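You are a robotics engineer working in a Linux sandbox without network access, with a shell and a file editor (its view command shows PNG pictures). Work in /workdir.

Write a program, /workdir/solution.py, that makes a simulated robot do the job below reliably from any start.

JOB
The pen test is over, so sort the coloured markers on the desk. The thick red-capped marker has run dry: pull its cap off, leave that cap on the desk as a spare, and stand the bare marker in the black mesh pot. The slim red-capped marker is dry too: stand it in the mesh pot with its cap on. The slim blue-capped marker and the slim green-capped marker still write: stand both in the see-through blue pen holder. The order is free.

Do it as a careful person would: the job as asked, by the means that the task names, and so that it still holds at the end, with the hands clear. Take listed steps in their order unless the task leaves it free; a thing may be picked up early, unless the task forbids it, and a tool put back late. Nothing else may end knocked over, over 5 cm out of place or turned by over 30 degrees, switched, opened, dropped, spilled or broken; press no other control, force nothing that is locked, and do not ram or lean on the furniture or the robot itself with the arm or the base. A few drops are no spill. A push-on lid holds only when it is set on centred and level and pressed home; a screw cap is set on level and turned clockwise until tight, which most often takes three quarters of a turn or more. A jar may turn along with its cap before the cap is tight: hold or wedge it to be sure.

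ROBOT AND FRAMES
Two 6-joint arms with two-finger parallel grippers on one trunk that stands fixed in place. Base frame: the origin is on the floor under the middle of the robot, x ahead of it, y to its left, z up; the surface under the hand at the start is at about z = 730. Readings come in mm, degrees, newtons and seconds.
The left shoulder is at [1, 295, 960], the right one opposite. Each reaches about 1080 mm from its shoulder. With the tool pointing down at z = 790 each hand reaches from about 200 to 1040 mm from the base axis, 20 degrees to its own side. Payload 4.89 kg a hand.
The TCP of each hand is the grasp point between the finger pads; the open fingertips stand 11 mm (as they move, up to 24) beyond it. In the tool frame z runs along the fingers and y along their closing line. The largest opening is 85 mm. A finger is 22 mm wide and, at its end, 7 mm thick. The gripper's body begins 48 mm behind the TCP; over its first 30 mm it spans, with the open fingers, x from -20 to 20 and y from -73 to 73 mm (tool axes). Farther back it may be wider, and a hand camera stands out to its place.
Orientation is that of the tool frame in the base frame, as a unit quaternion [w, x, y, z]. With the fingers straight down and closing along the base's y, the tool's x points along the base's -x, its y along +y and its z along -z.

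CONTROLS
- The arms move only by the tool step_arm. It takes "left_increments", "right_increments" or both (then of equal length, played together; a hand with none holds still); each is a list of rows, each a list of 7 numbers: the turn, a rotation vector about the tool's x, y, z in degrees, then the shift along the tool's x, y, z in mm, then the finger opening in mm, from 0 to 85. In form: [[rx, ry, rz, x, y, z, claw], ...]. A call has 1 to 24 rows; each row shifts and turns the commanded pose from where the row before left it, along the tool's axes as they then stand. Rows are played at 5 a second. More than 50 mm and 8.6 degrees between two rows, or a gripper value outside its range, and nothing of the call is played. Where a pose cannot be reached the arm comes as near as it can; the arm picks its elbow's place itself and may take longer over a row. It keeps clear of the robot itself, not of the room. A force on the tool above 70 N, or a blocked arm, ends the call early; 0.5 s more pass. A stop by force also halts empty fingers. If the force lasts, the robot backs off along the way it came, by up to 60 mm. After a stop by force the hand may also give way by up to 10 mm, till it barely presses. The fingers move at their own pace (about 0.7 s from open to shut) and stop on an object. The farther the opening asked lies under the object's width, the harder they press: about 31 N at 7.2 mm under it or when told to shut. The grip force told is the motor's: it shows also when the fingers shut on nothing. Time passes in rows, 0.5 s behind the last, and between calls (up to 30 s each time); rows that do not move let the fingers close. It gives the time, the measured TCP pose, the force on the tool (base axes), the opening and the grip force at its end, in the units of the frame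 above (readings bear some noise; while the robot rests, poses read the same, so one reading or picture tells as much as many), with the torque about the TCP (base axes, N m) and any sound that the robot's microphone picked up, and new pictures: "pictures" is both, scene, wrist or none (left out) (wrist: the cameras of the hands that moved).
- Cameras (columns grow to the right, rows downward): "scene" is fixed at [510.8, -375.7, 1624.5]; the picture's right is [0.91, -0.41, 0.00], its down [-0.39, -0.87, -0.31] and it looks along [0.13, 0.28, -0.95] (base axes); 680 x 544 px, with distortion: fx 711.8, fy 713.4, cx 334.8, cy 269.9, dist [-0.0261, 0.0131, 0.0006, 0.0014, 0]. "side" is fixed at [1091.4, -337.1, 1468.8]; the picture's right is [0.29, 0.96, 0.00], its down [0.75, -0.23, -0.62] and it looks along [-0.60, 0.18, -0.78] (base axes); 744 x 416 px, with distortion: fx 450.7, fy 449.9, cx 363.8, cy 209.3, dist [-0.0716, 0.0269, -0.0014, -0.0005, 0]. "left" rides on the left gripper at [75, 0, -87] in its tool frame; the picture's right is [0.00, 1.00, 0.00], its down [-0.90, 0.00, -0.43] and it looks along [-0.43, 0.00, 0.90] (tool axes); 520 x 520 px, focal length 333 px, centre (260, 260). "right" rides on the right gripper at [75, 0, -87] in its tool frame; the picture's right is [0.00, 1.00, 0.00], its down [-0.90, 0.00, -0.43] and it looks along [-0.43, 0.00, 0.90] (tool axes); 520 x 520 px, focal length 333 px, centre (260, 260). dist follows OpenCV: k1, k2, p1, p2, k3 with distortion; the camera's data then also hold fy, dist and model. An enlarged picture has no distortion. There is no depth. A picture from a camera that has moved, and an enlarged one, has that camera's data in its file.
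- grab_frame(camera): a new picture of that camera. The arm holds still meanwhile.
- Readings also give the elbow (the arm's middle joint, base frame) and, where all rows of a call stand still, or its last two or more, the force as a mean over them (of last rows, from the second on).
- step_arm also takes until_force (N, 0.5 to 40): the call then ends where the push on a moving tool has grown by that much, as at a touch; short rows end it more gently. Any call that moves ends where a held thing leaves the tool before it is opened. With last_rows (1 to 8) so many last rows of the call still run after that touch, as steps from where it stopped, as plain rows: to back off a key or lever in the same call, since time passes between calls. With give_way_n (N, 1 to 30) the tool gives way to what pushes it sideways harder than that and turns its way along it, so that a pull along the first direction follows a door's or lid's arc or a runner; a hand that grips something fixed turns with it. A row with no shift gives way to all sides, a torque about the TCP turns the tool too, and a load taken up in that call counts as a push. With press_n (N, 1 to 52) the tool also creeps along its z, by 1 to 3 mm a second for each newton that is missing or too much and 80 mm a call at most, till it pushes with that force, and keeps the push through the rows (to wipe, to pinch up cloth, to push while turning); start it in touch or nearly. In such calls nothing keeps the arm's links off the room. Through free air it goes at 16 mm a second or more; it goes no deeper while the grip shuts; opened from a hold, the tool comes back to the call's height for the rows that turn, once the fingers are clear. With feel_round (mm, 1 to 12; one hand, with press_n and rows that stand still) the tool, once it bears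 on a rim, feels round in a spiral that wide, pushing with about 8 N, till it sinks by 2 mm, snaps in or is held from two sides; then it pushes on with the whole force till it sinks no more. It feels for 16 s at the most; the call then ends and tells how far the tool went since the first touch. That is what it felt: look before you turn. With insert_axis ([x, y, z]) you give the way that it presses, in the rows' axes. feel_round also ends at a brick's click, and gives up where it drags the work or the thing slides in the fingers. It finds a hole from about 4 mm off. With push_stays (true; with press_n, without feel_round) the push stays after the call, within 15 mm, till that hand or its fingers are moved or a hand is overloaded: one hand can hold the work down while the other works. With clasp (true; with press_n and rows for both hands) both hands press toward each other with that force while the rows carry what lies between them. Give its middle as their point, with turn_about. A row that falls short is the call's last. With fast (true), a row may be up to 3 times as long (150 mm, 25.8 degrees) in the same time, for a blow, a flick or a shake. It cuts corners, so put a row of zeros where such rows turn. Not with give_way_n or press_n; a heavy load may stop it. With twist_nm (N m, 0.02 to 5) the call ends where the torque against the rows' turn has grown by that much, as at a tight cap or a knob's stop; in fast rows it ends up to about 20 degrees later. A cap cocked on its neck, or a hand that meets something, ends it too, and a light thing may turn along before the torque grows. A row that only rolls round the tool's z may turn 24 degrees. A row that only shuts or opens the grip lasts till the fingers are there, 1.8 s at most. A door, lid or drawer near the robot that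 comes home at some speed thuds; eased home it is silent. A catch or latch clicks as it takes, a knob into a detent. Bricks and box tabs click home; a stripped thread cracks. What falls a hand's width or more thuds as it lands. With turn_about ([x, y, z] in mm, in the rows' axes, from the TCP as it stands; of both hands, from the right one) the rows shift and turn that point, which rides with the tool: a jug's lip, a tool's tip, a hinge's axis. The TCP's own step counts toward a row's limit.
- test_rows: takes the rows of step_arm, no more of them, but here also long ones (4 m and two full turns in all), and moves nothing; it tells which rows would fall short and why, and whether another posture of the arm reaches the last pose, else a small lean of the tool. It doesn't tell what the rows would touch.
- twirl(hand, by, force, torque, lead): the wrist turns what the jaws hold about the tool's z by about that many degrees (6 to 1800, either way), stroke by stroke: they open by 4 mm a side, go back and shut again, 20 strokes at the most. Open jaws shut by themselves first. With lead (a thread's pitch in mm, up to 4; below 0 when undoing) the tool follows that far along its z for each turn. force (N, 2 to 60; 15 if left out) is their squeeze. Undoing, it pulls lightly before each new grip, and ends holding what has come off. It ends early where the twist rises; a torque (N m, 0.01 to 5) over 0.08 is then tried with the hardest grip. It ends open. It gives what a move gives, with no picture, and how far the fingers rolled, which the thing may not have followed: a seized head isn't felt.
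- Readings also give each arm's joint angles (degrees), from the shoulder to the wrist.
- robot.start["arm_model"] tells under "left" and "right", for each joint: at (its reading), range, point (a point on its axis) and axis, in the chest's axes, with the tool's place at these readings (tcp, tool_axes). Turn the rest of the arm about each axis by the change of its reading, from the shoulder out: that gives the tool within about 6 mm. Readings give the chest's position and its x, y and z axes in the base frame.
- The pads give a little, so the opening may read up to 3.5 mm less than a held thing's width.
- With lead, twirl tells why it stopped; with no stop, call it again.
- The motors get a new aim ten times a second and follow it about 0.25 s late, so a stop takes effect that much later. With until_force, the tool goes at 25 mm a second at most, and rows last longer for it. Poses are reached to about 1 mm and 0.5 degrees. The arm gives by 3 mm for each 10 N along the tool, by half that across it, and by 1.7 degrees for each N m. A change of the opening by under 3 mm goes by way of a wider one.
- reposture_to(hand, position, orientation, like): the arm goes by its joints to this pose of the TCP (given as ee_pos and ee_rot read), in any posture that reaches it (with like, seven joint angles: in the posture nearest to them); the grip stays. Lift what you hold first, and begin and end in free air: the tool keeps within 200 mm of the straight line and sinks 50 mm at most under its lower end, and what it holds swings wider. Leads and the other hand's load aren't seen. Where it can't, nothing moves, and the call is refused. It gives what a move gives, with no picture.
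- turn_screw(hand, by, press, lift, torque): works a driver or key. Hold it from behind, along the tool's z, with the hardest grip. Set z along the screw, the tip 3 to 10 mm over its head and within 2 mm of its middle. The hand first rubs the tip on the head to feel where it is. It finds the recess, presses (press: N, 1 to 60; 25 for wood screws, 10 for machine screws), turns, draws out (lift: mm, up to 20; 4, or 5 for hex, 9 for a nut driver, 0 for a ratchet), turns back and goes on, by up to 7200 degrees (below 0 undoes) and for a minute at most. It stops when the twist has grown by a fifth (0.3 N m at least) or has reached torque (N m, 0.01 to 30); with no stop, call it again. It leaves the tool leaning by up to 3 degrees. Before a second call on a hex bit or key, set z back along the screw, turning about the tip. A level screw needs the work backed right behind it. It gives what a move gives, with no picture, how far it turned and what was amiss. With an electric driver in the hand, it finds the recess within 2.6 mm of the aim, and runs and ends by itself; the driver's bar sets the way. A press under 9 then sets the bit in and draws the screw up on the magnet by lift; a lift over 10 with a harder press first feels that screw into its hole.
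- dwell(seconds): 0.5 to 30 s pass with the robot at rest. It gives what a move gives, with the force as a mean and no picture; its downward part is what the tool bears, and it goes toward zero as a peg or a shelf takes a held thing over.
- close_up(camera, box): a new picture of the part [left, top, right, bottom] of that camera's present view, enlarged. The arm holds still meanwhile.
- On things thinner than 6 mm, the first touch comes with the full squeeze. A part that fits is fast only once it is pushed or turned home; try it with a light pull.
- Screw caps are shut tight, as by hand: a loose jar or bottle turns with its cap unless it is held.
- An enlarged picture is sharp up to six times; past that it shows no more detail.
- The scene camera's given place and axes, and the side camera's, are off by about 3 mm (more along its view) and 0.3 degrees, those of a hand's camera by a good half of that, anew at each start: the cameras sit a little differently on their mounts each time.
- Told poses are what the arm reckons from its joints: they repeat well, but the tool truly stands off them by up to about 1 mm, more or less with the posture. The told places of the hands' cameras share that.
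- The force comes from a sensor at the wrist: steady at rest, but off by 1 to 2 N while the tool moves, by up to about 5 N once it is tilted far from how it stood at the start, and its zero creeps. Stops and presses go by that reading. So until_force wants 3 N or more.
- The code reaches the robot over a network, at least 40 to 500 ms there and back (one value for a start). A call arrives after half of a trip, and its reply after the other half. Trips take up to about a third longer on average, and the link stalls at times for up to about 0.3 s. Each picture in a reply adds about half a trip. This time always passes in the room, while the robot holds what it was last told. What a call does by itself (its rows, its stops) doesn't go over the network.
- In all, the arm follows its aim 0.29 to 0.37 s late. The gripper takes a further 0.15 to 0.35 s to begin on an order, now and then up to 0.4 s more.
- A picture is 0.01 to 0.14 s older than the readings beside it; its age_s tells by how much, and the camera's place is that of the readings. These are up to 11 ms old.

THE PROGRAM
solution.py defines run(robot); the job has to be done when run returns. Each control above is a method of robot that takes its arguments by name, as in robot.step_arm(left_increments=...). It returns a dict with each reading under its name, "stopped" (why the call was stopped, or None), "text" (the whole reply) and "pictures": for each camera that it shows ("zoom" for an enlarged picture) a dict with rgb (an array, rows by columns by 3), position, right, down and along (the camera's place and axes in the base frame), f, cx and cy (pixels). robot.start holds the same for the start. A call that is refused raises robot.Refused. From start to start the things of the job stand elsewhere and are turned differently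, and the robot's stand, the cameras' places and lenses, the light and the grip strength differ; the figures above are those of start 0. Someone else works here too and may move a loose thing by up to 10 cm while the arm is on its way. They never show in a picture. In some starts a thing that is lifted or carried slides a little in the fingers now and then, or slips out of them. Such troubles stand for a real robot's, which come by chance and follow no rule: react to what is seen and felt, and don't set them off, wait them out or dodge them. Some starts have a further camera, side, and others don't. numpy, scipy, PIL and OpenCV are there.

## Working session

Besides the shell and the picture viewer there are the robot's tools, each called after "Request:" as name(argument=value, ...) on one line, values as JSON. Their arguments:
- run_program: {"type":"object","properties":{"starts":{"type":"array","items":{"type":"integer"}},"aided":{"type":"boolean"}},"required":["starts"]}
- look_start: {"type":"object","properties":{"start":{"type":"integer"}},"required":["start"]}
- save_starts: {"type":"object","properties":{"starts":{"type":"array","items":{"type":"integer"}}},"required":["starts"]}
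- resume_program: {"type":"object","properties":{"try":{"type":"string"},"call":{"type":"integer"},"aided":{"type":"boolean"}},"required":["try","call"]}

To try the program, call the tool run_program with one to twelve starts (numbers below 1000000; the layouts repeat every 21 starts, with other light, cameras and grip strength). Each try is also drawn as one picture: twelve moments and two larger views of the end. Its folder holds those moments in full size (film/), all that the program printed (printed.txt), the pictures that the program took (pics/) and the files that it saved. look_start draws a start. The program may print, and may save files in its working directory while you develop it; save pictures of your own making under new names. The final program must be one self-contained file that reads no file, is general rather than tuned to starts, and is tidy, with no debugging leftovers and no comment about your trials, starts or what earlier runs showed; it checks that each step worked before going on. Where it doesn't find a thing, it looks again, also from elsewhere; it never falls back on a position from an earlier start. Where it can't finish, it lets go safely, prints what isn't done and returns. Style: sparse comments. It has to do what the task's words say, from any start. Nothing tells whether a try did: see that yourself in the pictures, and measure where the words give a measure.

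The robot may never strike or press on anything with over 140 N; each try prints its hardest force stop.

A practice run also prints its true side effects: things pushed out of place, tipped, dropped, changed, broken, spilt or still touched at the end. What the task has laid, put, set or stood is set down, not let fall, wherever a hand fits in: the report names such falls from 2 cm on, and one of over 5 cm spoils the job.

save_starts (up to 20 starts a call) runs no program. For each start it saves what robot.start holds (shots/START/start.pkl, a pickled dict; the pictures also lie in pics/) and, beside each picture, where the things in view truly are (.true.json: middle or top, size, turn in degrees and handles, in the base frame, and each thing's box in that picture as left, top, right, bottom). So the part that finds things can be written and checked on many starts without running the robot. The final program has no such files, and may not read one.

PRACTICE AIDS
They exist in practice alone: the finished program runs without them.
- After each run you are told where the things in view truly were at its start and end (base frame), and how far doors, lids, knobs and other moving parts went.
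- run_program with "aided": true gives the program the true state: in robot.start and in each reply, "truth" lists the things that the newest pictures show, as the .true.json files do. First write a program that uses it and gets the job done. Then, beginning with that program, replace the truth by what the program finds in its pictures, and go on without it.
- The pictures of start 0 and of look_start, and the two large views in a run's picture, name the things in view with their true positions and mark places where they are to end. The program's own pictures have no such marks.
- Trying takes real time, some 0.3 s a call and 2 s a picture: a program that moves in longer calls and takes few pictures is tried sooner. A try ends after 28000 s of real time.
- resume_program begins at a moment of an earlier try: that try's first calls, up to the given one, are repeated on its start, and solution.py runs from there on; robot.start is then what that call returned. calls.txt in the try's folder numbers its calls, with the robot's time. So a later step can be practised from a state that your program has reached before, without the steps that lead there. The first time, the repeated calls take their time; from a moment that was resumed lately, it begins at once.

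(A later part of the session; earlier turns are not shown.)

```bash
                return values[k], (position[best], axes[best])
        return -np.inf, None

    def direct(self, rod):
        """A grip from which the marker can be stood in its container."""
        if rod.name == "bare":
            grips = grips_for(rod.name, (80, 83), (45, 52))
        else:
            alongs = (106, 112) if KINDS[rod.name].home == "pot" else (112, 116)
            grips = grips_for(rod.name, alongs, (45, 53, 60, 68))
        values = self.grip_worth(rod, grips)
        best = Plan(-np.inf, None, ())
        for k in np.argsort(-values):
            grip, value = grips[k], values[k] - 0.03 * abs(grips[k].slant - 58)
            if value <= best.value:
                continue
            key = (rod.name, *grip[:3])
            if key not in self.stand_values:
                load = in_tool(rod, *grip_pose(rod, grip))
                self.stand_values[key] = self.stand_pose(grip.hand, load)[0]
            value += 0.5 * self.stand_values[key]
            if value > best.value:
                best = Plan(value, "stand", (rod.name, grip))
        return best

    def uncapping(self, rod):
        """One grip on the barrel, one on the cap, and room to pull the cap off."""
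        pulled = rod._replace(butt=rod.butt + PULL * rod.axis)
        cap = rod_balls(Rod("cap", pulled.butt + KINDS["thick"].tip * rod.axis, rod.axis))[:, :3]
        spot = worth(self.world.room(cap, rod.name).min() - 9, self.world.clutter(cap).min() - 9, 99)
        nobody = np.zeros((0, 4))
        barrels = grips_for(rod.name, (25, 40), (118, 132), (1, -1))
        caps = grips_for(rod.name, (111,), (48, 60), (1, -1))
        firsts = self.grip_worth(rod, barrels, nobody)
        seconds = np.minimum(*(self.grip_worth(r, caps, nobody) for r in (rod, pulled)))
        seconds -= [1.5 * (grip.side < 0) + 0.03 * (60 - grip.slant) for grip in caps]
        pairs = sorted(((a + b + spot, first, second) for a, first in zip(firsts, barrels)
                        for b, second in zip(seconds, caps) if first.hand != second.hand), reverse=True)
        for value, first, second in pairs[:40]:
            if not np.isfinite(value):
                break
            link, pose = self.hands.links[first.hand], grip_pose(rod, first)
            other = np.concatenate([placed(gripper_balls(first.opening), *pose),
                                    link.forward(link.joints(*pose))[2]]) + (0, 0, 0, 5)
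            if all(np.isfinite(self.grip_worth(r, [second], other)[0]) for r in (rod, pulled)):
                return Plan(value, "uncap", (first, second))
        return Plan(-np.inf, None, ())

    def next_step(self, rod):
        return self.uncapping(rod) if rod.name == "thick" else self.direct(rod)

    def free_spots(self, rod):
        """Places to lay a rod on bare desk, the handiest first."""
        kind = KINDS[rod.name]
        tries = grid(np.arange(400, 950, 30), np.arange(-500, 350, 30),
                     bearing(rod.axis) + np.arange(-180, 180, 30))
        axis, middle = heading(tries[:, 2]), at_height(tries, DESK + kind.radius)
        butt = middle - kind.length / 2 * axis
        length = kind.length + PULL * (rod.name == "thick")
        line = chain(butt, butt + length * axis, 0, 9)[..., :3]
        free = np.minimum(self.world.to_unknown[World.cell(line)], self.world.room(line, rod.name)).min(1)
        cost = (0.012 * norm(middle - rod.butt - kind.length / 2 * rod.axis)
                + 0.012 * abs(tries[:, 2] - bearing(rod.axis)) - 0.12 * np.minimum(free, 65))
        return [Rod(rod.name, butt[k], axis[k]) for k in np.argsort(cost) if free[k] > 20]

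    def shifting(self, rod):
        """Any grip on a hemmed-in marker, and a spot where its next step works."""
        last = 80 if rod.name == "bare" else 120
        grips = grips_for(rod.name, np.arange(20, last + 1, 10), np.arange(45, 136, 15), (1, -1), (0, -9, 9))
        values = self.grip_worth(rod, grips) - [
            0.025 * abs(g.along - 68) + 0.03 * abs(g.slant - 90) + 0.6 * abs(g.roll) for g in grips]
        order = [k for k in np.argsort(-values) if np.isfinite(values[k])]
        order = [k for hand in OTHER for k in [k for k in order if grips[k].hand == hand][:6]]
        plans = [Plan(-np.inf, None, ())]
        for spot in self.free_spots(rod)[:400] if order else ():
            there = self.grip_worth(spot, [grips[k] for k in order])
            best = np.argmax(values[order] + there)
            if np.isfinite(there[best]):
                after = self.next_step(spot).value
                value = values[order[best]] + there[best] + after
                plans.append(Plan(value, "shift", (grips[order[best]], spot)))
                good = [plan for plan in plans if plan.value > values[order[0]] - 9]
                if len(good) >= 5:
                    break
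        return max(plans, key=lambda plan: plan.value)

    def look_pose(self, hand, target, distance, near=None):
        """A tool pose whose camera looks down on the target, past the fingers and their load."""
        link, load = self.hands.links[hand], self.hands.load[hand]
        tries = grid(np.arange(0, 360, 15), (0, 10, 20, 30, 40), (-0.33, 0.33) if load else (0,))
        way, (cos, sin) = heading(tries[:, 0]), cos_sin(tries[:, 1])
        axes = frame(sin * way - cos * UP, -way)
        ray = (axes @ unit(np.array([-0.16, 0, 1.03]) + tries[:, 2:] * (0, 1, 0))[..., None])[..., 0]
        position = target - distance * ray - axes @ CAMERA
        room, clutter, slack = self.margins(hand, position, axes, self.hands.opening[hand], load)
        values = worth(room - 12, clutter - 8, slack) - 0.15 * np.degrees(np.arccos(-ray[:, 2]))
        if near is None:
            values -= 0.03 * abs((tries[:, 0] + 180) % 360 - 180)
        else:
            values -= 0.03 * norm(turn_between(axes, near[1]))
        best = values.argmax()
        return (position[best], axes[best]) if np.isfinite(values[best]) else None

    def route(self, hand, goal, opening, skip=None):
        """A clear path to the goal: direct if it can be, else by way of higher poses."""
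        link, start, load = self.hands.links[hand], self.hands.pose(hand), self.hands.load[hand]

        def path(levels, step):
            a, b = ((p + max(DESK + level - p[2], 0) * UP, axes)
                    for (p, axes), level in zip((start, goal), levels))
            middle = by_joints(link, a, b, step)
            if middle:
                return ((straight(start, a, step) if a[0][2] > start[0][2] else []) + middle
                        + (straight(b, goal, step) if b[0][2] > goal[0][2] else []))

        best = (-np.inf, None)
        for levels in ((0, 0), (110, 110), (180, 0), (180, 180), (260, 0), (260, 260), (350, 0),
                       (350, 350), (450, 0), (450, 450)):
            poses = path(levels, 12.0)
            if poses:
                position, axes = map(np.array, zip(start, *poses))
                room, clutter, _ = self.margins(hand, position, axes, opening, load, skip)
                away = np.minimum(norm((position - start[0])[:, :2]), norm((position - goal[0])[:, :2]))
                spare = min((m - np.minimum(min(m[0], m[-1]) - 2 + 0.2 * away, 15)).min()
                            for m in (room, clutter + 5))
                if spare >= 0:
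                    return path(levels, 42.0)
                if room.min() > min(room[0], room[-1], 3) - 1 and spare > best[0]:
                    best = (spare, levels)
        if best[1] is None:
            raise Trouble(f"no clear way for the {hand} hand")
        return path(best[1], 42.0)

E
cat > src/f_job.py <<'E'

class Job:
    """The steps of the job, each checked before the next."""

    FAR = {"right": (770, -290), "left": (740, 50)}
    PARK = {"right": (510, -330), "left": (510, 240)}
    SEARCH = (("right", (640, -130)), ("right", (900, -420)), ("left", (900, 100)),
              ("left", (500, 20)), ("right", (930, -130)), ("left", (700, 330)))

    def __init__(self, robot):
        self.robot = robot
        self.hands, self.world = Hands(robot), World()
        self.planner = Planner(self.hands, self.world)
        self.uncapped = False
        self.stood = set()

    def travel(self, hand, goal, opening=None, skip=None):
        hands = self.hands
        widest = max(hands.gap(hand), opening or 0)
        path = self.planner.route(hand, goal, widest, skip)
        if opening is not None:
            hands.opening[hand] = float(opening)
        hands.play({hand: path})

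    def look_at(self, hand, target, distance, near=None):
        pose = self.planner.look_pose(hand, target, distance, near)
        if pose is None:
            raise Trouble(f"the {hand} hand finds no place to look from")
        self.travel(hand, pose, None if self.hands.load[hand] else 85)
        return self.hands.look(hand)

    def park(self, hand):
        goal = at_height(self.PARK[hand], DESK + 320), frame(-UP, [-1, 0, 0])
        if norm(self.hands.pose(hand)[0] - goal[0]) > 10:
            self.travel(hand, goal, 85)

    def fixed_views(self):
        return [self.hands.look(camera) for camera in self.hands.fixed_cameras]

    def to_do(self):
        first = "bare" if self.uncapped else "thick"
        return [name for name in (first, "red", "green", "blue") if name not in self.stood]

    def survey(self):
        """Looks over the whole desk, and from further places while something is missing."""
        views = []
        for hand in OTHER:
            self.park(OTHER[hand])
            views.append(self.look_at(hand, at_height(self.FAR[hand], DESK), 400))
            self.park(hand)
        views += [self.hands.look(hand) for hand in OTHER] + self.fixed_views()
        for hand, target in self.SEARCH:
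            if self.interpret(views):
                break
            try:
                views.append(self.look_at(hand, at_height(target, DESK), 330))
            except Trouble:
                pass
            self.park(hand)
        else:
            self.interpret(views)
        self.world.map_clutter(views)

    def interpret(self, views):
        """Renews the world from these views; True if nothing is missing."""
        world = self.world
        world.outline_desk(views)
        cups = {name: world.locate_cup(views, name) for name in RIM}
        world.cups = {name: cup for name, cup in cups.items() if cup}
        names = ["red", "green", "blue"]
        world.locate_rods(views, names + ["bare", "cap"] if self.uncapped else ["thick"] + names)
        self.stood, world.standing = set(), {}
        for name in names + ["bare"] * self.uncapped:
            if name not in world.lying and cups[KINDS[name].home]:
                self.see_standing(views, name)
        return all(cups.values()) and all(name in world.lying for name in self.to_do())

    def see_standing(self, views, name):
        score, rod = find_standing(views, name, self.world.cups[KINDS[name].home])
        if score > 0.4:
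            self.world.standing[name] = rod
            self.stood.add(name)
        return score > 0.4

    def check_cup(self, view, name):
        """Refines a container's place from a near view; False if it is not there."""
        known = self.world.cups[name]
        score, cup = find_cup(view, name, known)[0]
        rim = view.sample(view.r, known.centre + ring(40, 16))
        if np.isfinite(rim).mean() < 0.75:
            return True
        if score > 0.3 and (cup.error < 1.3 * known.error or not same_place(cup, known)):
            self.world.cups[name] = cup
        return score > 0.3 or cup.error > 3.5

    def check_rod(self, view, name):
        known = self.world.lying[name]
        guess = np.r_[place_of(known)[:2], bearing(known.axis)]
        starts = guess + grid([-5, 0, 5], [-5, 0, 5], [0])
        score, rod = fit_lying(view, name, starts)[0]
        rival = {"red": "thick", "thick": "red"}.get(name)
        if score < 0.3 or (rival and fit_lying(view, rival, starts)[0][0] > score + 0.1):
            self.world.doubted.append(known)
            raise Trouble(f"the {KINDS[name].title} is not where it was seen")
        self.world.lying[name] = rod

    def grasp(self, name, grip):
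        """Comes down on a lying marker, looking twice on the way, and grips it."""
        hands, world, hand = self.hands, self.world, grip.hand
        position, axes = grip_pose(world.lying[name], grip)
        self.travel(hand, (position + HOVER * UP, axes), grip.opening)
        for height in (35, 8):
            view = hands.look(hand)
            self.check_rod(view, name)
            for cup in list(world.cups) if height > 10 else ():
                if not self.check_cup(view, cup):
                    raise Trouble(f"the {cup} is not where it was seen")
            if not np.isfinite(self.planner.grip_worth(world.lying[name], [grip])[0]):
                raise Trouble(f"no room to grip the {KINDS[name].title}")
            position, axes = grip_pose(world.lying[name], grip)
            hands.line(hand, at_height(position, hands.pose(hand)[0][2]), axes)
            if hands.line(hand, position + height * UP, axes, step=12, touch=8):
                raise Trouble("the hand met something on its way down")
        hands.line(hand, position - 8 * UP, axes, step=2.5, touch=4)
        if hands.pose(hand)[0][2] > position[2] + 5:
            raise Trouble("the fingers met something beside the marker")
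        hands.shift(hand, 1.3 * UP)
        hands.fingers(hand, 0)
        if abs(hands.gap(hand) - 2 * KINDS[name].radius) > 4.5:
            hands.fingers(hand, grip.opening)
            raise Trouble(f"the fingers missed the {KINDS[name].title}")
        held = in_tool(world.lying[name], *grip_pose(world.lying[name], grip))
        hands.load[hand] = held

    def pick(self, name, grip):
        self.park(OTHER[grip.hand])
        self.grasp(name, grip)
        del self.world.lying[name]
        self.hands.shift(grip.hand, 30 * UP, step=10)

    def set_down(self, hand, depth):
        """Lowers the load till it touches the desk, and lets go."""
        hands = self.hands
        load = hands.load[hand]
        hands.shift(hand, -depth * UP, step=2.5, touch=4)
        hands.shift(hand, UP)
        rod = in_base(load, *hands.pose(hand))
        hands.fingers(hand, 2 * KINDS[load.name].radius + RELEASE)
        self.world.lying[load.name] = Rod(load.name, at_height(rod.butt, DESK + KINDS[load.name].radius),
                                          unit(rod.axis * (1, 1, 0)), 4.0)

    def rise(self, hand):
        height = self.hands.pose(hand)[0][2]
        self.hands.shift(hand, max(DESK + HOVER + 20 - height, 45) * UP, step=20)

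    def lay(self, hand, pose):
        self.travel(hand, (pose[0] + 30 * UP, pose[1]))
        self.hands.shift(hand, -18 * UP, step=5, touch=4)
        self.set_down(hand, 22)
        self.rise(hand)

    def shift(self, grip, spot):
        """Moves a hemmed-in marker to a free spot."""
        self.pick(spot.name, grip)
        self.lay(grip.hand, grip_pose(spot, grip))

    def uncap(self, first, second):
        """Holds the barrel just off the desk with one hand and pulls the cap off with the other."""
        hands, world, tip = self.hands, self.world, KINDS["thick"].tip
        self.park(second.hand)
        self.grasp("thick", first)
        self.grasp("thick", second)
        axis = world.lying["thick"].axis
        hands.play({hand: [(hands.pose(hand)[0] + 4 * UP, hands.pose(hand)[1])] for hand in OTHER})
        position, axes = hands.pose(second.hand)
        hands.play({second.hand: [(position + d * axis, axes)
                                  for d in (*range(2, 16, 2), *np.linspace(18, PULL, 6))]})
        self.uncapped = True
        del world.lying["thick"]
        held = hands.load[second.hand]
        hands.load[second.hand] = Rod("cap", held.butt + tip * held.axis, held.axis)
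        hands.load[first.hand] = hands.load[first.hand]._replace(name="bare")
        for grip in (second, first):
            self.set_down(grip.hand, 12)
            self.rise(grip.hand)
            if grip is second:
                self.park(grip.hand)

    def aim(self, hand):
        """Looks at the container and at the held marker; gives the pose to stand it in."""
        hands, world = self.hands, self.world
        home = KINDS[hands.load[hand].name].home
        for _ in range(4):
            _, pose = self.planner.stand_pose(hand, hands.load[hand])
            view = self.look_at(hand, world.cups[home].centre, 260, pose)
            score, load = find_held(view, hands.load[hand], *hands.pose(hand))
            if score > 0.25:
                hands.load[hand] = load
            score, cup = find_cup(view, home, world.cups[home])[0]
            views = [view] + self.fixed_views()
            there = score > 0.3
            world.cups[home] = cup if there else world.locate_cup(views, home) or world.cups[home]
            for name in self.stood:
                if KINDS[name].home == home:
                    self.see_standing(views, name)
            if there:
                value, pose = self.planner.stand_pose(hand, hands.load[hand])
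                if not np.isfinite(value):
                    raise Trouble(f"this grip does not reach into the {home}")
                return pose
        raise Trouble(f"the {home} is not where it was seen")

    def stand(self, name, grip):
        """Picks a marker up by its top end and stands it in its container."""
        hands, hand, home = self.hands, grip.hand, KINDS[name].home
        self.pick(name, grip)
        for _ in range(3):
            position, axes = self.aim(hand)
            butt = in_base(hands.load[hand], position, axes).butt
            above = position + (RIM[home] + 18 - butt[2]) * UP
            self.travel(hand, (above, axes))
            hands.line(hand, above, axes)
            hands.look(hand)
            hands.line(hand, position, axes, step=5, touch=4)
            hands.look(hand)
            if hands.pose(hand)[0][2] - position[2] < 22:
                break
            hands.line(hand, at_height(hands.pose(hand)[0], above[2]), step=15)
        else:
            raise Trouble(f"the {KINDS[name].title} does not go into the {home}")
        self.world.standing[name] = in_base(hands.load[hand], *hands.pose(hand))
        hands.fingers(hand, 2 * KINDS[name].radius + RELEASE)
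        hands.shift(hand, 70 * UP, step=10)
        views = [self.look_at(hand, self.world.cups[home].centre, 280, hands.pose(hand))]
        if not self.see_standing(views + self.fixed_views(), name):
            raise Trouble(f"the {KINDS[name].title} is not seen in the {home}")

    def choose(self):
        """The next step: the first marker that has a good one, else the least bad."""
        self.planner.stand_values = {}
        plans = [Plan(-np.inf, None, ())]
        for hand in OTHER:
            self.park(hand)
        for name in self.to_do():
            rod, home = self.world.lying.get(name), KINDS[name].home
            if rod is None or (home and home not in self.world.cups):
                continue
            plan = self.planner.next_step(rod)
            if plan.value < -9:
                shift = self.planner.shifting(rod)
                plan = shift if shift.value > plan.value + 3 else plan
            if plan.value > -22:
                return plan
            plans.append(plan)
        return max(plans, key=lambda plan: plan.value)

    def let_go(self):
        """Frees both hands: a lone load is laid on a free spot."""
        hands = self.hands
        shared = all(hands.load.values()) or "thick" in self.world.lying
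        for hand, load in hands.load.items():
            if load and load.name in ("thick", "cap") and shared:
                self.set_down(hand, 12)
            elif load:
                self.rise(hand)
                self.lay(hand, self.planner.lay_pose(hand, load))
        for hand in OTHER:
            if hands.pose(hand)[0][2] < DESK + HOVER + 60:
                hands.fingers(hand, np.clip(hands.gap(hand), 24, 34))
                self.rise(hand)

    def work(self):
        fresh, sure = False, False
        for _ in range(40):
            try:
                if not sure:
                    self.let_go()
                    self.survey()
                    fresh = sure = True
                plan = self.choose()
                if plan.action:
                    fresh = False
                    getattr(self, plan.action)(*plan.arguments)
                elif fresh:
                    break
                else:
                    sure = False
            except (Trouble, self.robot.Refused) as trouble:
                print("Looking again:", trouble)
                sure = False
        for name in self.to_do():
            print("Not done:", KINDS[name].title)


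def run(robot):
    Job(robot).work()
E
python3 - <<'E'
s=open('/workdir/src/e_plan.py').read()
s=s.replace('''    def look_pose(self''','''    def lay_pose(self, hand, load):
        """A tool pose that lays the load on a free spot near the hand."""
        held = in_base(load, *self.hands.pose(hand))
        spots = self.free_spots(held._replace(axis=heading(bearing(self.hands.pose(hand)[1] @ (
            frame(load.axis, -UP)[:, 0] * 0 + load.axis) + (1e-3, 0, 0)))))[:600]
        if not spots:
            raise Trouble("no free spot on the desk")
        butt, axis = (np.array([getattr(spot, key) for spot in spots]) for key in ("butt", "axis"))
        axes = frame(axis, -UP) @ frame(load.axis, UP).T
        position = butt - axes @ load.butt
        values = worth(*self.margins(hand, position, axes, 30)) - np.linspace(0, 6, len(spots))
        if not np.isfinite(values.max()):
            raise Trouble("no free spot in reach")
        return position[values.argmax()], axes[values.argmax()]

    def look_pose(self''').replace('''held._replace(axis=heading(bearing(self.hands.pose(hand)[1] @ (
            frame(load.axis, -UP)[:, 0] * 0 + load.axis) + (1e-3, 0, 0)))))[:600]''','held)[:600]')
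open('/workdir/src/e_plan.py','w').write(s)
E
cat > dev/debug.py <<'E'

# ---- development only
import pickle, time, functools, traceback
np.set_printoptions(precision=1, suppress=True, linewidth=200)
_T0=time.process_time(); _J={}
def _log(*a):
    j=_J.get('j'); print('[%5.1f c%d]'%(j.hands.reading.get('clock',0) if j else 0,time.process_time()-_T0),*a,flush=True)
def _f(x):
    if isinstance(x,Rod): return '%s(b%s a%s e%.1f)'%(x.name,np.round(x.butt,1),'%.1f/%.1f'%(bearing(x.axis),np.degrees(np.arcsin(np.clip(x.axis[2],-1,1)))),x.error)
    if isinstance(x,Cup): return 'cup(%s t%.1f e%.1f)'%(x.centre[:2],x.turn,x.error)
    if isinstance(x,Grip): return 'G(%s s%d sl%d sd%d r%d o%d)'%x
    if isinstance(x,(tuple,list)): return '('+' '.join(_f(y) for y in x)+')'
    if isinstance(x,(float,np.floating)): return '%.2f'%x
    if isinstance(x,np.ndarray): return str(x[:,2].round(2).tolist() if x.shape==(3,3) else x)
    if isinstance(x,View): return 'V%d'%x.n
    return str(x)
def _wrap(owner,name,when=lambda a,r:True,show=lambda a,r:_f(r)):
    f=owner[name] if isinstance(owner,dict) else getattr(owner,name)
    def g(*a,**k):
        r=f(*a,**k)
        if when(a,r): _log(name,show(a,r))
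        return r
    if isinstance(owner,dict): owner[name]=g
    else: setattr(owner,name,g)
_N=[0]
_VI=View.__init__
def _vi(self,picture,on_hand,balls,gain=None):
    _VI(self,picture,on_hand,balls,gain); _N[0]+=1; self.n=_N[0]; j=_J.get('j')
    if j and SAVE:
        h=j.hands; pic=dict(picture); pic['rgb']=cv2.imencode('.png',pic['rgb'])[1]
        pickle.dump(dict(pic=pic,on_hand=on_hand,balls=balls.astype(np.float32),gain=gain,clock=h.reading.get('clock'),where=[fr.name for fr in traceback.extract_stack()][-8:],
          poses={k:h.pose(k) for k in h.links},load={k:v and tuple(v) for k,v in h.load.items()},cups={k:tuple(v) for k,v in j.world.cups.items()},lying={k:tuple(v) for k,v in j.world.lying.items()},
          truth=_J.get('truth')),open('v%03d.pkl'%self.n,'wb'))
View.__init__=_vi
SAVE=True
_wrap(Job,'choose')
_wrap(Job,'survey',show=lambda a,r:' '.join(_f(v) for v in [*a[0].world.cups.values(),*a[0].world.lying.values()])+' wall %.0f stood %s lastV %d'%(a[0].world.wall,a[0].stood,_N[0]))
_wrap(globals(),'fit_lying',when=lambda a,r:len(a[2])==9,show=lambda a,r:_f(a[0])+_f(r[0]))
_wrap(globals(),'find_cup',when=lambda a,r:len(a)==3,show=lambda a,r:_f(a[0])+a[1]+_f(r[0]))
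_wrap(globals(),'find_held',show=lambda a,r:_f(a[0])+_f(r)+' was '+_f(a[1]))
_wrap(globals(),'find_standing',show=lambda a,r:_f(a[0])+_f(r))
_wrap(Job,'aim')
_wrap(Job,'grasp',show=lambda a,r:'gap %.1f dz %.1f'%(a[0].hands.gap(a[2].hand),a[0].hands.pose(a[2].hand)[0][2]-grip_pose(a[0].world.lying[a[1]],a[2])[0][2]))
_wrap(Hands,'play',when=lambda a,r:(a[0].reading['stopped'] and 'as much as was asked' not in a[0].reading['stopped']) or a[0].reading.get('heard'),show=lambda a,r:'%s heard=%s'%(a[0].reading['stopped'],a[0].reading.get('heard')))
class _Proxy:
    def __init__(s,r): s._r=r
    def __getattr__(s,n):
        v=getattr(s._r,n)
        if n not in('grab_frame','close_up','step_arm'): return v
        def g(**k):
            r=v(**k)
            if n!='step_arm': _J['truth']=r.get('truth')
            else: _J['last']=r
            return r
        return g
_TI=Trouble.__init__
def _ti(self,*a):
    Exception.__init__(self,*a); l=_J.get('last',{}); _log('TROUBLE',*a,'|',l.get('stopped'),'|',l.get('heard'),l.get('left_ee_pos'),l.get('right_ee_pos'),l.get('left_finger_gap'),l.get('right_finger_gap'),[fr.name for fr in traceback.extract_stack() if fr.name!='g'][-6:-1])
Trouble.__init__=_ti
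def run(robot):
    j=_J['j']=Job(_Proxy(robot)); j.work(); _log('END')
E
cat > dev/build.sh <<'E'
cd /workdir; cat src/a_geom.py src/b_see.py src/c_world.py src/d_hands.py src/e_plan.py src/f_job.py > dev/clean.py
if [ "$1" = clean ]; then cp dev/clean.py solution.py; else cat dev/clean.py dev/debug.py > solution.py; fi
python3 -m py_compile solution.py
E
sh dev/build.sh; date
```

```text
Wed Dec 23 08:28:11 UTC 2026
```

Request:
run_program(starts=[0], aided=true)

```text
start 0: the program ran to its end; ended at 566 s after 355 calls; force stops 0; side effects: none; picture: runs/005_start0/film.png
truly, at the start (base frame, mm): red ink slim permanent marker middle [696.0, -200.0, 737.0], turned -90.0 degrees; reject pot top [683.0, -102.0, 734.0], turned -69.0 degrees; green ink slim permanent marker middle [606.0, -217.0, 737.0], turned -90.0 degrees; pen holder top [849.0, -185.0, 734.0], turned -180.0 degrees; blue ink slim permanent marker middle [676.0, -380.0, 737.0], turned -90.0 degrees; red ink permanent marker middle [675.0, -22.0, 738.0], turned -91.0 degrees; desk top top [720.0, 71.0, 730.0], turned -180.0 degrees; refillable permanent marker cap middle [668.0, 64.0, 738.0], turned 117.0 degrees; mesh pen pot middle [683.0, -102.0, 779.0], turned -69.0 degrees; black ink refillable permanent marker middle [714.0, 87.0, 738.0], turned 117.0 degrees; permanent marker cap middle [727.0, -23.0, 738.0], turned -91.0 degrees; rubber stamp middle [690.0, 220.0, 769.0], turned -160.0 degrees; slim permanent marker cap middle [657.0, -218.0, 737.0], turned -90.0 degrees; slim permanent marker cap middle [727.0, -381.0, 737.0], turned -90.0 degrees; slim permanent marker cap middle [747.0, -201.0, 736.0], turned -90.0 degrees; fineliner cap middle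 [844.0, -82.0, 736.0], turned 29.0 degrees
truly, at the end (base frame, mm): red ink slim permanent marker middle [665.0, -117.0, 797.0], turned -53.0 degrees; reject pot top [683.0, -102.0, 734.0], turned -69.0 degrees; green ink slim permanent marker middle [875.0, -206.0, 799.0], turned -63.0 degrees; pen holder top [852.0, -201.0, 734.0], turned 177.0 degrees; blue ink slim permanent marker middle [851.0, -152.0, 808.0], turned -165.0 degrees; red ink permanent marker middle [687.0, -103.0, 798.0], turned -56.0 degrees; desk top top [720.0, 71.0, 730.0], turned -180.0 degrees; slim permanent marker cap middle [666.0, -117.0, 849.0], turned -53.0 degrees; rubber stamp middle [690.0, 220.0, 769.0], turned -160.0 degrees; permanent marker cap middle [568.0, 61.0, 738.0], turned -30.0 degrees; refillable permanent marker cap middle [668.0, 64.0, 738.0], turned 117.0 degrees; ink pad middle [700.0, 360.0, 738.0], turned -180.0 degrees; mesh pen pot middle [683.0, -102.0, 779.0], turned -69.0 degrees; black ink refillable permanent marker middle [714.0, 87.0, 738.0], turned 117.0 degrees; slim permanent marker cap middle [850.0, -150.0, 859.0], turned -165.0 degrees; slim permanent marker cap middle [875.0, -206.0, 850.0], turned -63.0 degrees
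truly, parts that move: click pen button slides from 0 (shut) to 8 (open) mm: -0 at the start, -0 to -0 on the way, -0 at the end
68.7  734. ] a81.3/89.5 e0.0))
[528.5 c57] find_standing (V99 V100 V101 V102 V103 V104 V105 V106)(0.73 bare(b[696.6 -95.2 734. ] a-141.8/84.4 e0.0))
[538.3 c61] find_standing (V99 V100 V101 V102 V103 V104 V105 V106 V107)(0.89 red(b[ 672.2 -110.8  734. ] a-145.2/85.3 e0.0))
[538.3 c61] find_standing (V99 V100 V101 V102 V103 V104 V105 V106 V107)(1.00 green(b[ 874.6 -205.4  734. ] a0.0/90.0 e0.0))
[538.3 c61] find_standing (V99 V100 V101 V102 V103 V104 V105 V106 V107)(0.17 blue(b[ 859.4 -168.7  734. ] a81.3/89.5 e0.0))
[538.3 c61] find_standing (V99 V100 V101 V102 V103 V104 V105 V106 V107)(0.71 bare(b[696.6 -95.2 734. ] a-141.8/84.4 e0.0))
[546.5 c66] find_standing (V99 V100 V101 V102 V103 V104 V105 V106 V107 V108)(0.84 red(b[675.4 -75.9 734. ] a-103.8/69.2 e0.0))
[546.5 c66] find_standing (V99 V100 V101 V102 V103 V104 V105 V106 V107 V108)(0.95 green(b[ 876.1 -204.4  734. ] a29.2/89.9 e0.0))
[546.5 c66] find_standing (V99 V100 V101 V102 V103 V104 V105 V106 V107 V108)(0.17 blue(b[ 859.4 -168.7  734. ] a81.3/89.5 e0.0))
[546.5 c66] find_standing (V99 V100 V101 V102 V103 V104 V105 V106 V107 V108)(0.69 bare(b[696.6 -93.5 734. ] a-134.4/83.7 e0.0))
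[557.3 c70] find_standing (V99 V100 V101 V102 V103 V104 V105 V106 V107 V108 V109)(0.76 red(b[675.4 -76.6 734. ] a-104.1/69.6 e0.0))
[557.3 c71] find_standing (V99 V100 V101 V102 V103 V104 V105 V106 V107 V108 V109)(1.00 green(b[ 874.6 -205.4  734. ] a0.0/90.0 e0.0))
[557.3 c71] find_standing (V99 V100 V101 V102 V103 V104 V105 V106 V107 V108 V109)(0.14 blue(b[ 859.4 -168.7  734. ] a81.3/89.5 e0.0))
[557.3 c71] find_standing (V99 V100 V101 V102 V103 V104 V105 V106 V107 V108 V109)(0.65 bare(b[696.6 -92.8 734. ] a-129.4/83.0 e0.0))
[566.2 c75] find_standing (V99 V100 V101 V102 V103 V104 V105 V106 V107 V108 V109 V110)(0.69 red(b[675.4 -76.6 734. ] a-104.1/69.6 e0.0))
[566.2 c76] find_standing (V99 V100 V101 V102 V103 V104 V105 V106 V107 V108 V109 V110)(0.93 green(b[ 876.1 -205.4  734. ] a76.6/89.8 e0.0))
[566.2 c76] find_standing (V99 V100 V101 V102 V103 V104 V105 V106 V107 V108 V109 V110)(0.14 blue(b[ 859.4 -168.7  734. ] a81.3/89.5 e0.0))
[566.2 c76] find_standing (V99 V100 V101 V102 V103 V104 V105 V106 V107 V108 V109 V110)(0.60 bare(b[696.6 -92.8 734. ] a-129.4/83.0 e0.0))
[566.2 c76] survey cup([ 683.9 -102.6] t0.0 e2.2) cup([ 854.6 -200.4] t34.1 e2.7) cap(b[575.9  79.3 738.5] a-117.9/-0.0 e2.5) wall -579 stood {'red', 'bare', 'green'} lastV 110
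[566.2 c76] choose (-inf None ())
Not done: slim blue marker
[566.2 c76] END
```

```bash
cd /workdir && wc -l src/*.py dev/debug.py && cat src/a_geom.py
```

```text
  225 src/a_geom.py
  300 src/b_see.py
  137 src/c_world.py
  100 src/d_hands.py
  267 src/e_plan.py
  296 src/f_job.py
   61 dev/debug.py
 1386 total
"""Sorts the markers on the desk into the mesh pot and the blue pen holder.

Each round surveys the desk and takes one step: pull the cap off, stand a marker in its
container, or first shift a hemmed-in marker to a free spot. Units: mm, degrees, N.
"""
from collections import namedtuple
from functools import cached_property

import cv2
import numpy as np
from scipy import ndimage
from scipy.spatial.transform import Rotation

UP = np.array([0.0, 0.0, 1.0])
DESK = 730.0
FLOOR = DESK + 4
RIM = {"pot": DESK + 98, "holder": DESK + 109}
POT_RADIUS, HOLDER_RADIUS, COMPARTMENT = 38.5, 45.0, 25.0
CAMERA = np.array([75.0, 0.0, -87.0])

# `tip` is where the coloured part begins, measured from the butt.
Kind = namedtuple("Kind", "title colour radius length tip home")
KINDS = {
    "thick": Kind("thick red marker", "red", 8.5, 138.5, 94.5, None),
    "bare": Kind("bare thick marker", "red", 8.5, 129.0, 121.0, "pot"),
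    "cap": Kind("spare cap", "red", 8.5, 44.0, 0.0, None),
    "red": Kind("slim red marker", "red", 6.5, 136.0, 93.0, "pot"),
    "green": Kind("slim green marker", "green", 6.5, 136.0, 93.0, "holder"),
    "blue": Kind("slim blue marker", "blue", 6.5, 136.0, 93.0, "holder"),
}
Rod = namedtuple("Rod", "name butt axis error", defaults=[0.0])
Cup = namedtuple("Cup", "centre turn error")


class Trouble(Exception):
    """A step did not go as planned."""


def unit(v):
    v = np.asarray(v, float)
    return v / (np.linalg.norm(v, axis=-1, keepdims=True) + 1e-12)


def norm(v):
    return np.sqrt(np.sum(np.square(v), axis=-1))


def dot(a, b):
    return np.sum(a * b, axis=-1)


def ramp(v, low, high):
    return np.clip((v - low) / (high - low), 0, 1)


def cos_sin(degrees):
    angle = np.radians(degrees)[..., None]
    return np.cos(angle), np.sin(angle)


def heading(degrees):
    cos, sin = cos_sin(degrees)
    return np.concatenate([cos, sin, 0 * cos], -1)


def bearing(v):
    return np.degrees(np.arctan2(v[..., 1], v[..., 0]))


def at_height(xy, z):
    xy = np.asarray(xy, float)[..., :2]
    return np.concatenate([xy, np.full_like(xy[..., :1], z)], -1)


def frame(z, x):
    """Axes with the given z and with x as near to the given x as can be."""
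    z, x = np.broadcast_arrays(unit(z), unit(x))
    y = unit(np.cross(z, x))
    return np.stack([np.cross(y, z), y, z], -1)


def turn_between(a, b):
    return Rotation.from_matrix(np.swapaxes(a, -1, -2) @ b).as_rotvec(degrees=True)


def grid(*axes):
    return np.stack(np.meshgrid(*axes, indexing="ij"), -1).reshape(-1, len(axes)).astype(float)


def ring(radius, count):
    return radius * heading(np.arange(count) * 360 / count)


def climb(score, starts, steps, rounds):
    """Hill climb from several starts with shrinking steps; gives the ends, best first."""
    moves = grid(*[[0, -1, 1]] * len(steps)) * steps
    rows = np.arange(len(starts))
    for k in range(rounds):
        tries = starts[:, None] + moves * 0.7 ** k
        values = score(tries.reshape(-1, len(steps))).reshape(len(starts), -1)
        starts, best = tries[rows, values.argmax(1)], values.max(1)
    order = np.argsort(-best)
    return starts[order], best[order]


def peaks(places, values, count, apart):
    """The best places that lie some way apart."""
    chosen, values = [], values.copy()
    while len(chosen) < count and np.isfinite(values.max()):
        chosen.append(places[values.argmax()])
        values[norm(places[:, :2] - chosen[-1][:2]) < apart] = -np.inf
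    return np.array(chosen)


# Shapes are chains of balls: rows of x, y, z, radius.

def chain(a, b, radius, count):
    a, b = np.asarray(a, float), np.asarray(b, float)
    centres = a[..., None, :] + np.linspace(0, 1, count)[:, None] * (b - a)[..., None, :]
    return np.concatenate([centres, np.full_like(centres[..., :1], radius)], -1)


def rod_balls(rod):
    kind = KINDS[rod.name]
    ends = [rod.butt + s * rod.axis for s in (kind.radius - 2, kind.length - kind.radius + 2)]
    return chain(*ends, kind.radius, 16)


def fingertip(gap):
    """How far the fingertips stand beyond the TCP at this opening."""
    return np.sqrt(57.5 ** 2 - (gap / 2 - 5.7) ** 2) - 33


FINGER_BALLS = 30


def gripper_balls(gap):
    """The gripper in the tool frame, the fingers first."""
    tip, half = fingertip(gap), gap / 2
    pivot, knuckle = (half + 20, tip - 46), (56.5 + 0.075 * gap, -64 - 0.27 * gap)
    pads = [chain((x, half + 4, tip - 3), (x, half + 4, tip - 31), 4, 5) for x in (-8, 0, 8)]
    links = [chain((0, half + 8, tip - 11), (0, half + 9, tip - 34), 5.5, 4),
             chain((0, 42, -80), (0, 30, -86), 12, 2),
             chain((0, 16, -70), (0, 16, -85), 22, 2),
             chain((-44, 8, -89), (-44, 8, -110), 14, 2)]
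    for x in (-1, 1):
        links += [chain((7 * x, *pivot), (7 * x, *knuckle), 7.5, 6),
                  chain((7 * x, half + 7, tip - 41), (13 * x, 13, -70), 7.5, 5)]
    sides = [np.concatenate(part) * (1, y, 1, 1) for part in (pads, links) for y in (-1, 1)]
    collar = np.column_stack([at_height(ring(28, 8), -104), np.full(8, 12)])
    return np.concatenate(sides + [collar, chain((0, 0, -125), (0, 0, -265), 41, 7),
                                   [(52, 0, -114, 10), (81, 0, -98, 26)]])


def placed(balls, position, axes):
    centres = position[..., None, :] + balls[:, :3] @ np.swapaxes(axes, -1, -2)
    return np.concatenate([centres, np.broadcast_to(balls[:, 3:], centres[..., :1].shape)], -1)


def gap_between(balls, others):
    """For each set of balls, the least distance to the other balls."""
    a, b = balls[..., :3], others[:, :3]
    squares = dot(a, a)[..., None] + dot(b, b) - 2 * a @ b.T
    return (np.sqrt(np.maximum(squares, 0)) - others[:, 3] - balls[..., 3:]).min((-1, -2))


class Linkage:
    """Kinematics of one arm, elbow up. The right arm mirrors the left."""

    UPPER, FORE, ASIDE, WRIST, TOOL = 425.0, 392.0, 134.0, 100.0, 242.0
    LOW = np.array([-120, -60, 18, -50, 24, -166])
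    HIGH = np.array([120, 100, 152, 250, 150, 166])

    def __init__(self, start, name):
        self.mirror = np.array([1.0, 1.0 if name == "left" else -1.0, 1.0])
        self.base = np.add(start["chest position"], start["arm_model"][name]["point"][0])

    def joints(self, position, axes):
        """Joint angles for tool poses; NaN where a pose is out of reach."""
        x, z = axes[..., 0] * self.mirror, axes[..., 2] * self.mirror
        centre = (position - self.base) * self.mirror - self.TOOL * z
        with np.errstate(invalid="ignore"):
            out = np.sqrt(dot(centre[..., :2], centre[..., :2]) - self.ASIDE ** 2)
            swing = bearing(centre) + np.degrees(np.arctan2(self.ASIDE, out))
            ahead, aside = heading(swing), heading(swing + 90)
            pitch = np.arctan2(-dot(z, ahead), -z[..., 2])
            link = np.cos(pitch)[..., None] * ahead - np.sin(pitch)[..., None] * UP
            u, v = out - self.WRIST * np.cos(pitch), centre[..., 2] + self.WRIST * np.sin(pitch)
            elbow = np.arccos((u * u + v * v - self.UPPER ** 2 - self.FORE ** 2)
                              / (2 * self.UPPER * self.FORE))
            lift = np.arctan2(u, v) - np.arctan2(self.FORE * np.sin(elbow),
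                                                 self.UPPER + self.FORE * np.cos(elbow))
            angles = [-np.radians(swing), lift, elbow, lift + elbow - pitch,
                      np.arccos(-dot(z, aside)),
                      np.arctan2(dot(x, np.cross(z, link)), -dot(x, link))]
        return np.degrees(np.stack(angles, -1))

    def slack(self, joints):
        """Degrees to the nearest end of the working range; negative where out of it."""
        return np.nan_to_num(np.minimum(joints - self.LOW, self.HIGH - joints).min(-1), nan=-99)

    def forward(self, joints):
        """Tool position, tool axes and the balls of the arm's links."""
        swing, lift, bend, wrist, side, roll = np.moveaxis(joints, -1, 0)
        ahead, aside = heading(-swing) * self.mirror, heading(90 - swing) * self.mirror

        def pitched(angle):
            cos, sin = cos_sin(angle)
            return sin * ahead + cos * UP

        elbow = self.base + self.UPPER * pitched(lift) - 7 * aside
        first = elbow + self.FORE * pitched(lift + bend)
        second = first - (self.ASIDE - 7) * aside
        link = pitched(lift + bend - wrist + 90)
        centre = second + self.WRIST * link
        cos, sin = cos_sin(side)
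        z = -sin * pitched(lift + bend - wrist) - cos * aside
        cos, sin = cos_sin(roll)
        x = -cos * link + sin * np.cross(z, link) * self.mirror[1]
        balls = [chain(self.base - 138 * aside, elbow - 131 * aside, 66, 7),
                 chain(elbow - 65 * aside, elbow, 66, 2), chain(elbow, first, 50, 9)[..., 1:, :],
                 chain(first + 15 * aside, second, 48, 5),
                 chain(second - 18 * link, centre - 25 * link, 48, 3)]
        return centre + self.TOOL * z, frame(z, x), np.concatenate(balls, -2)
```

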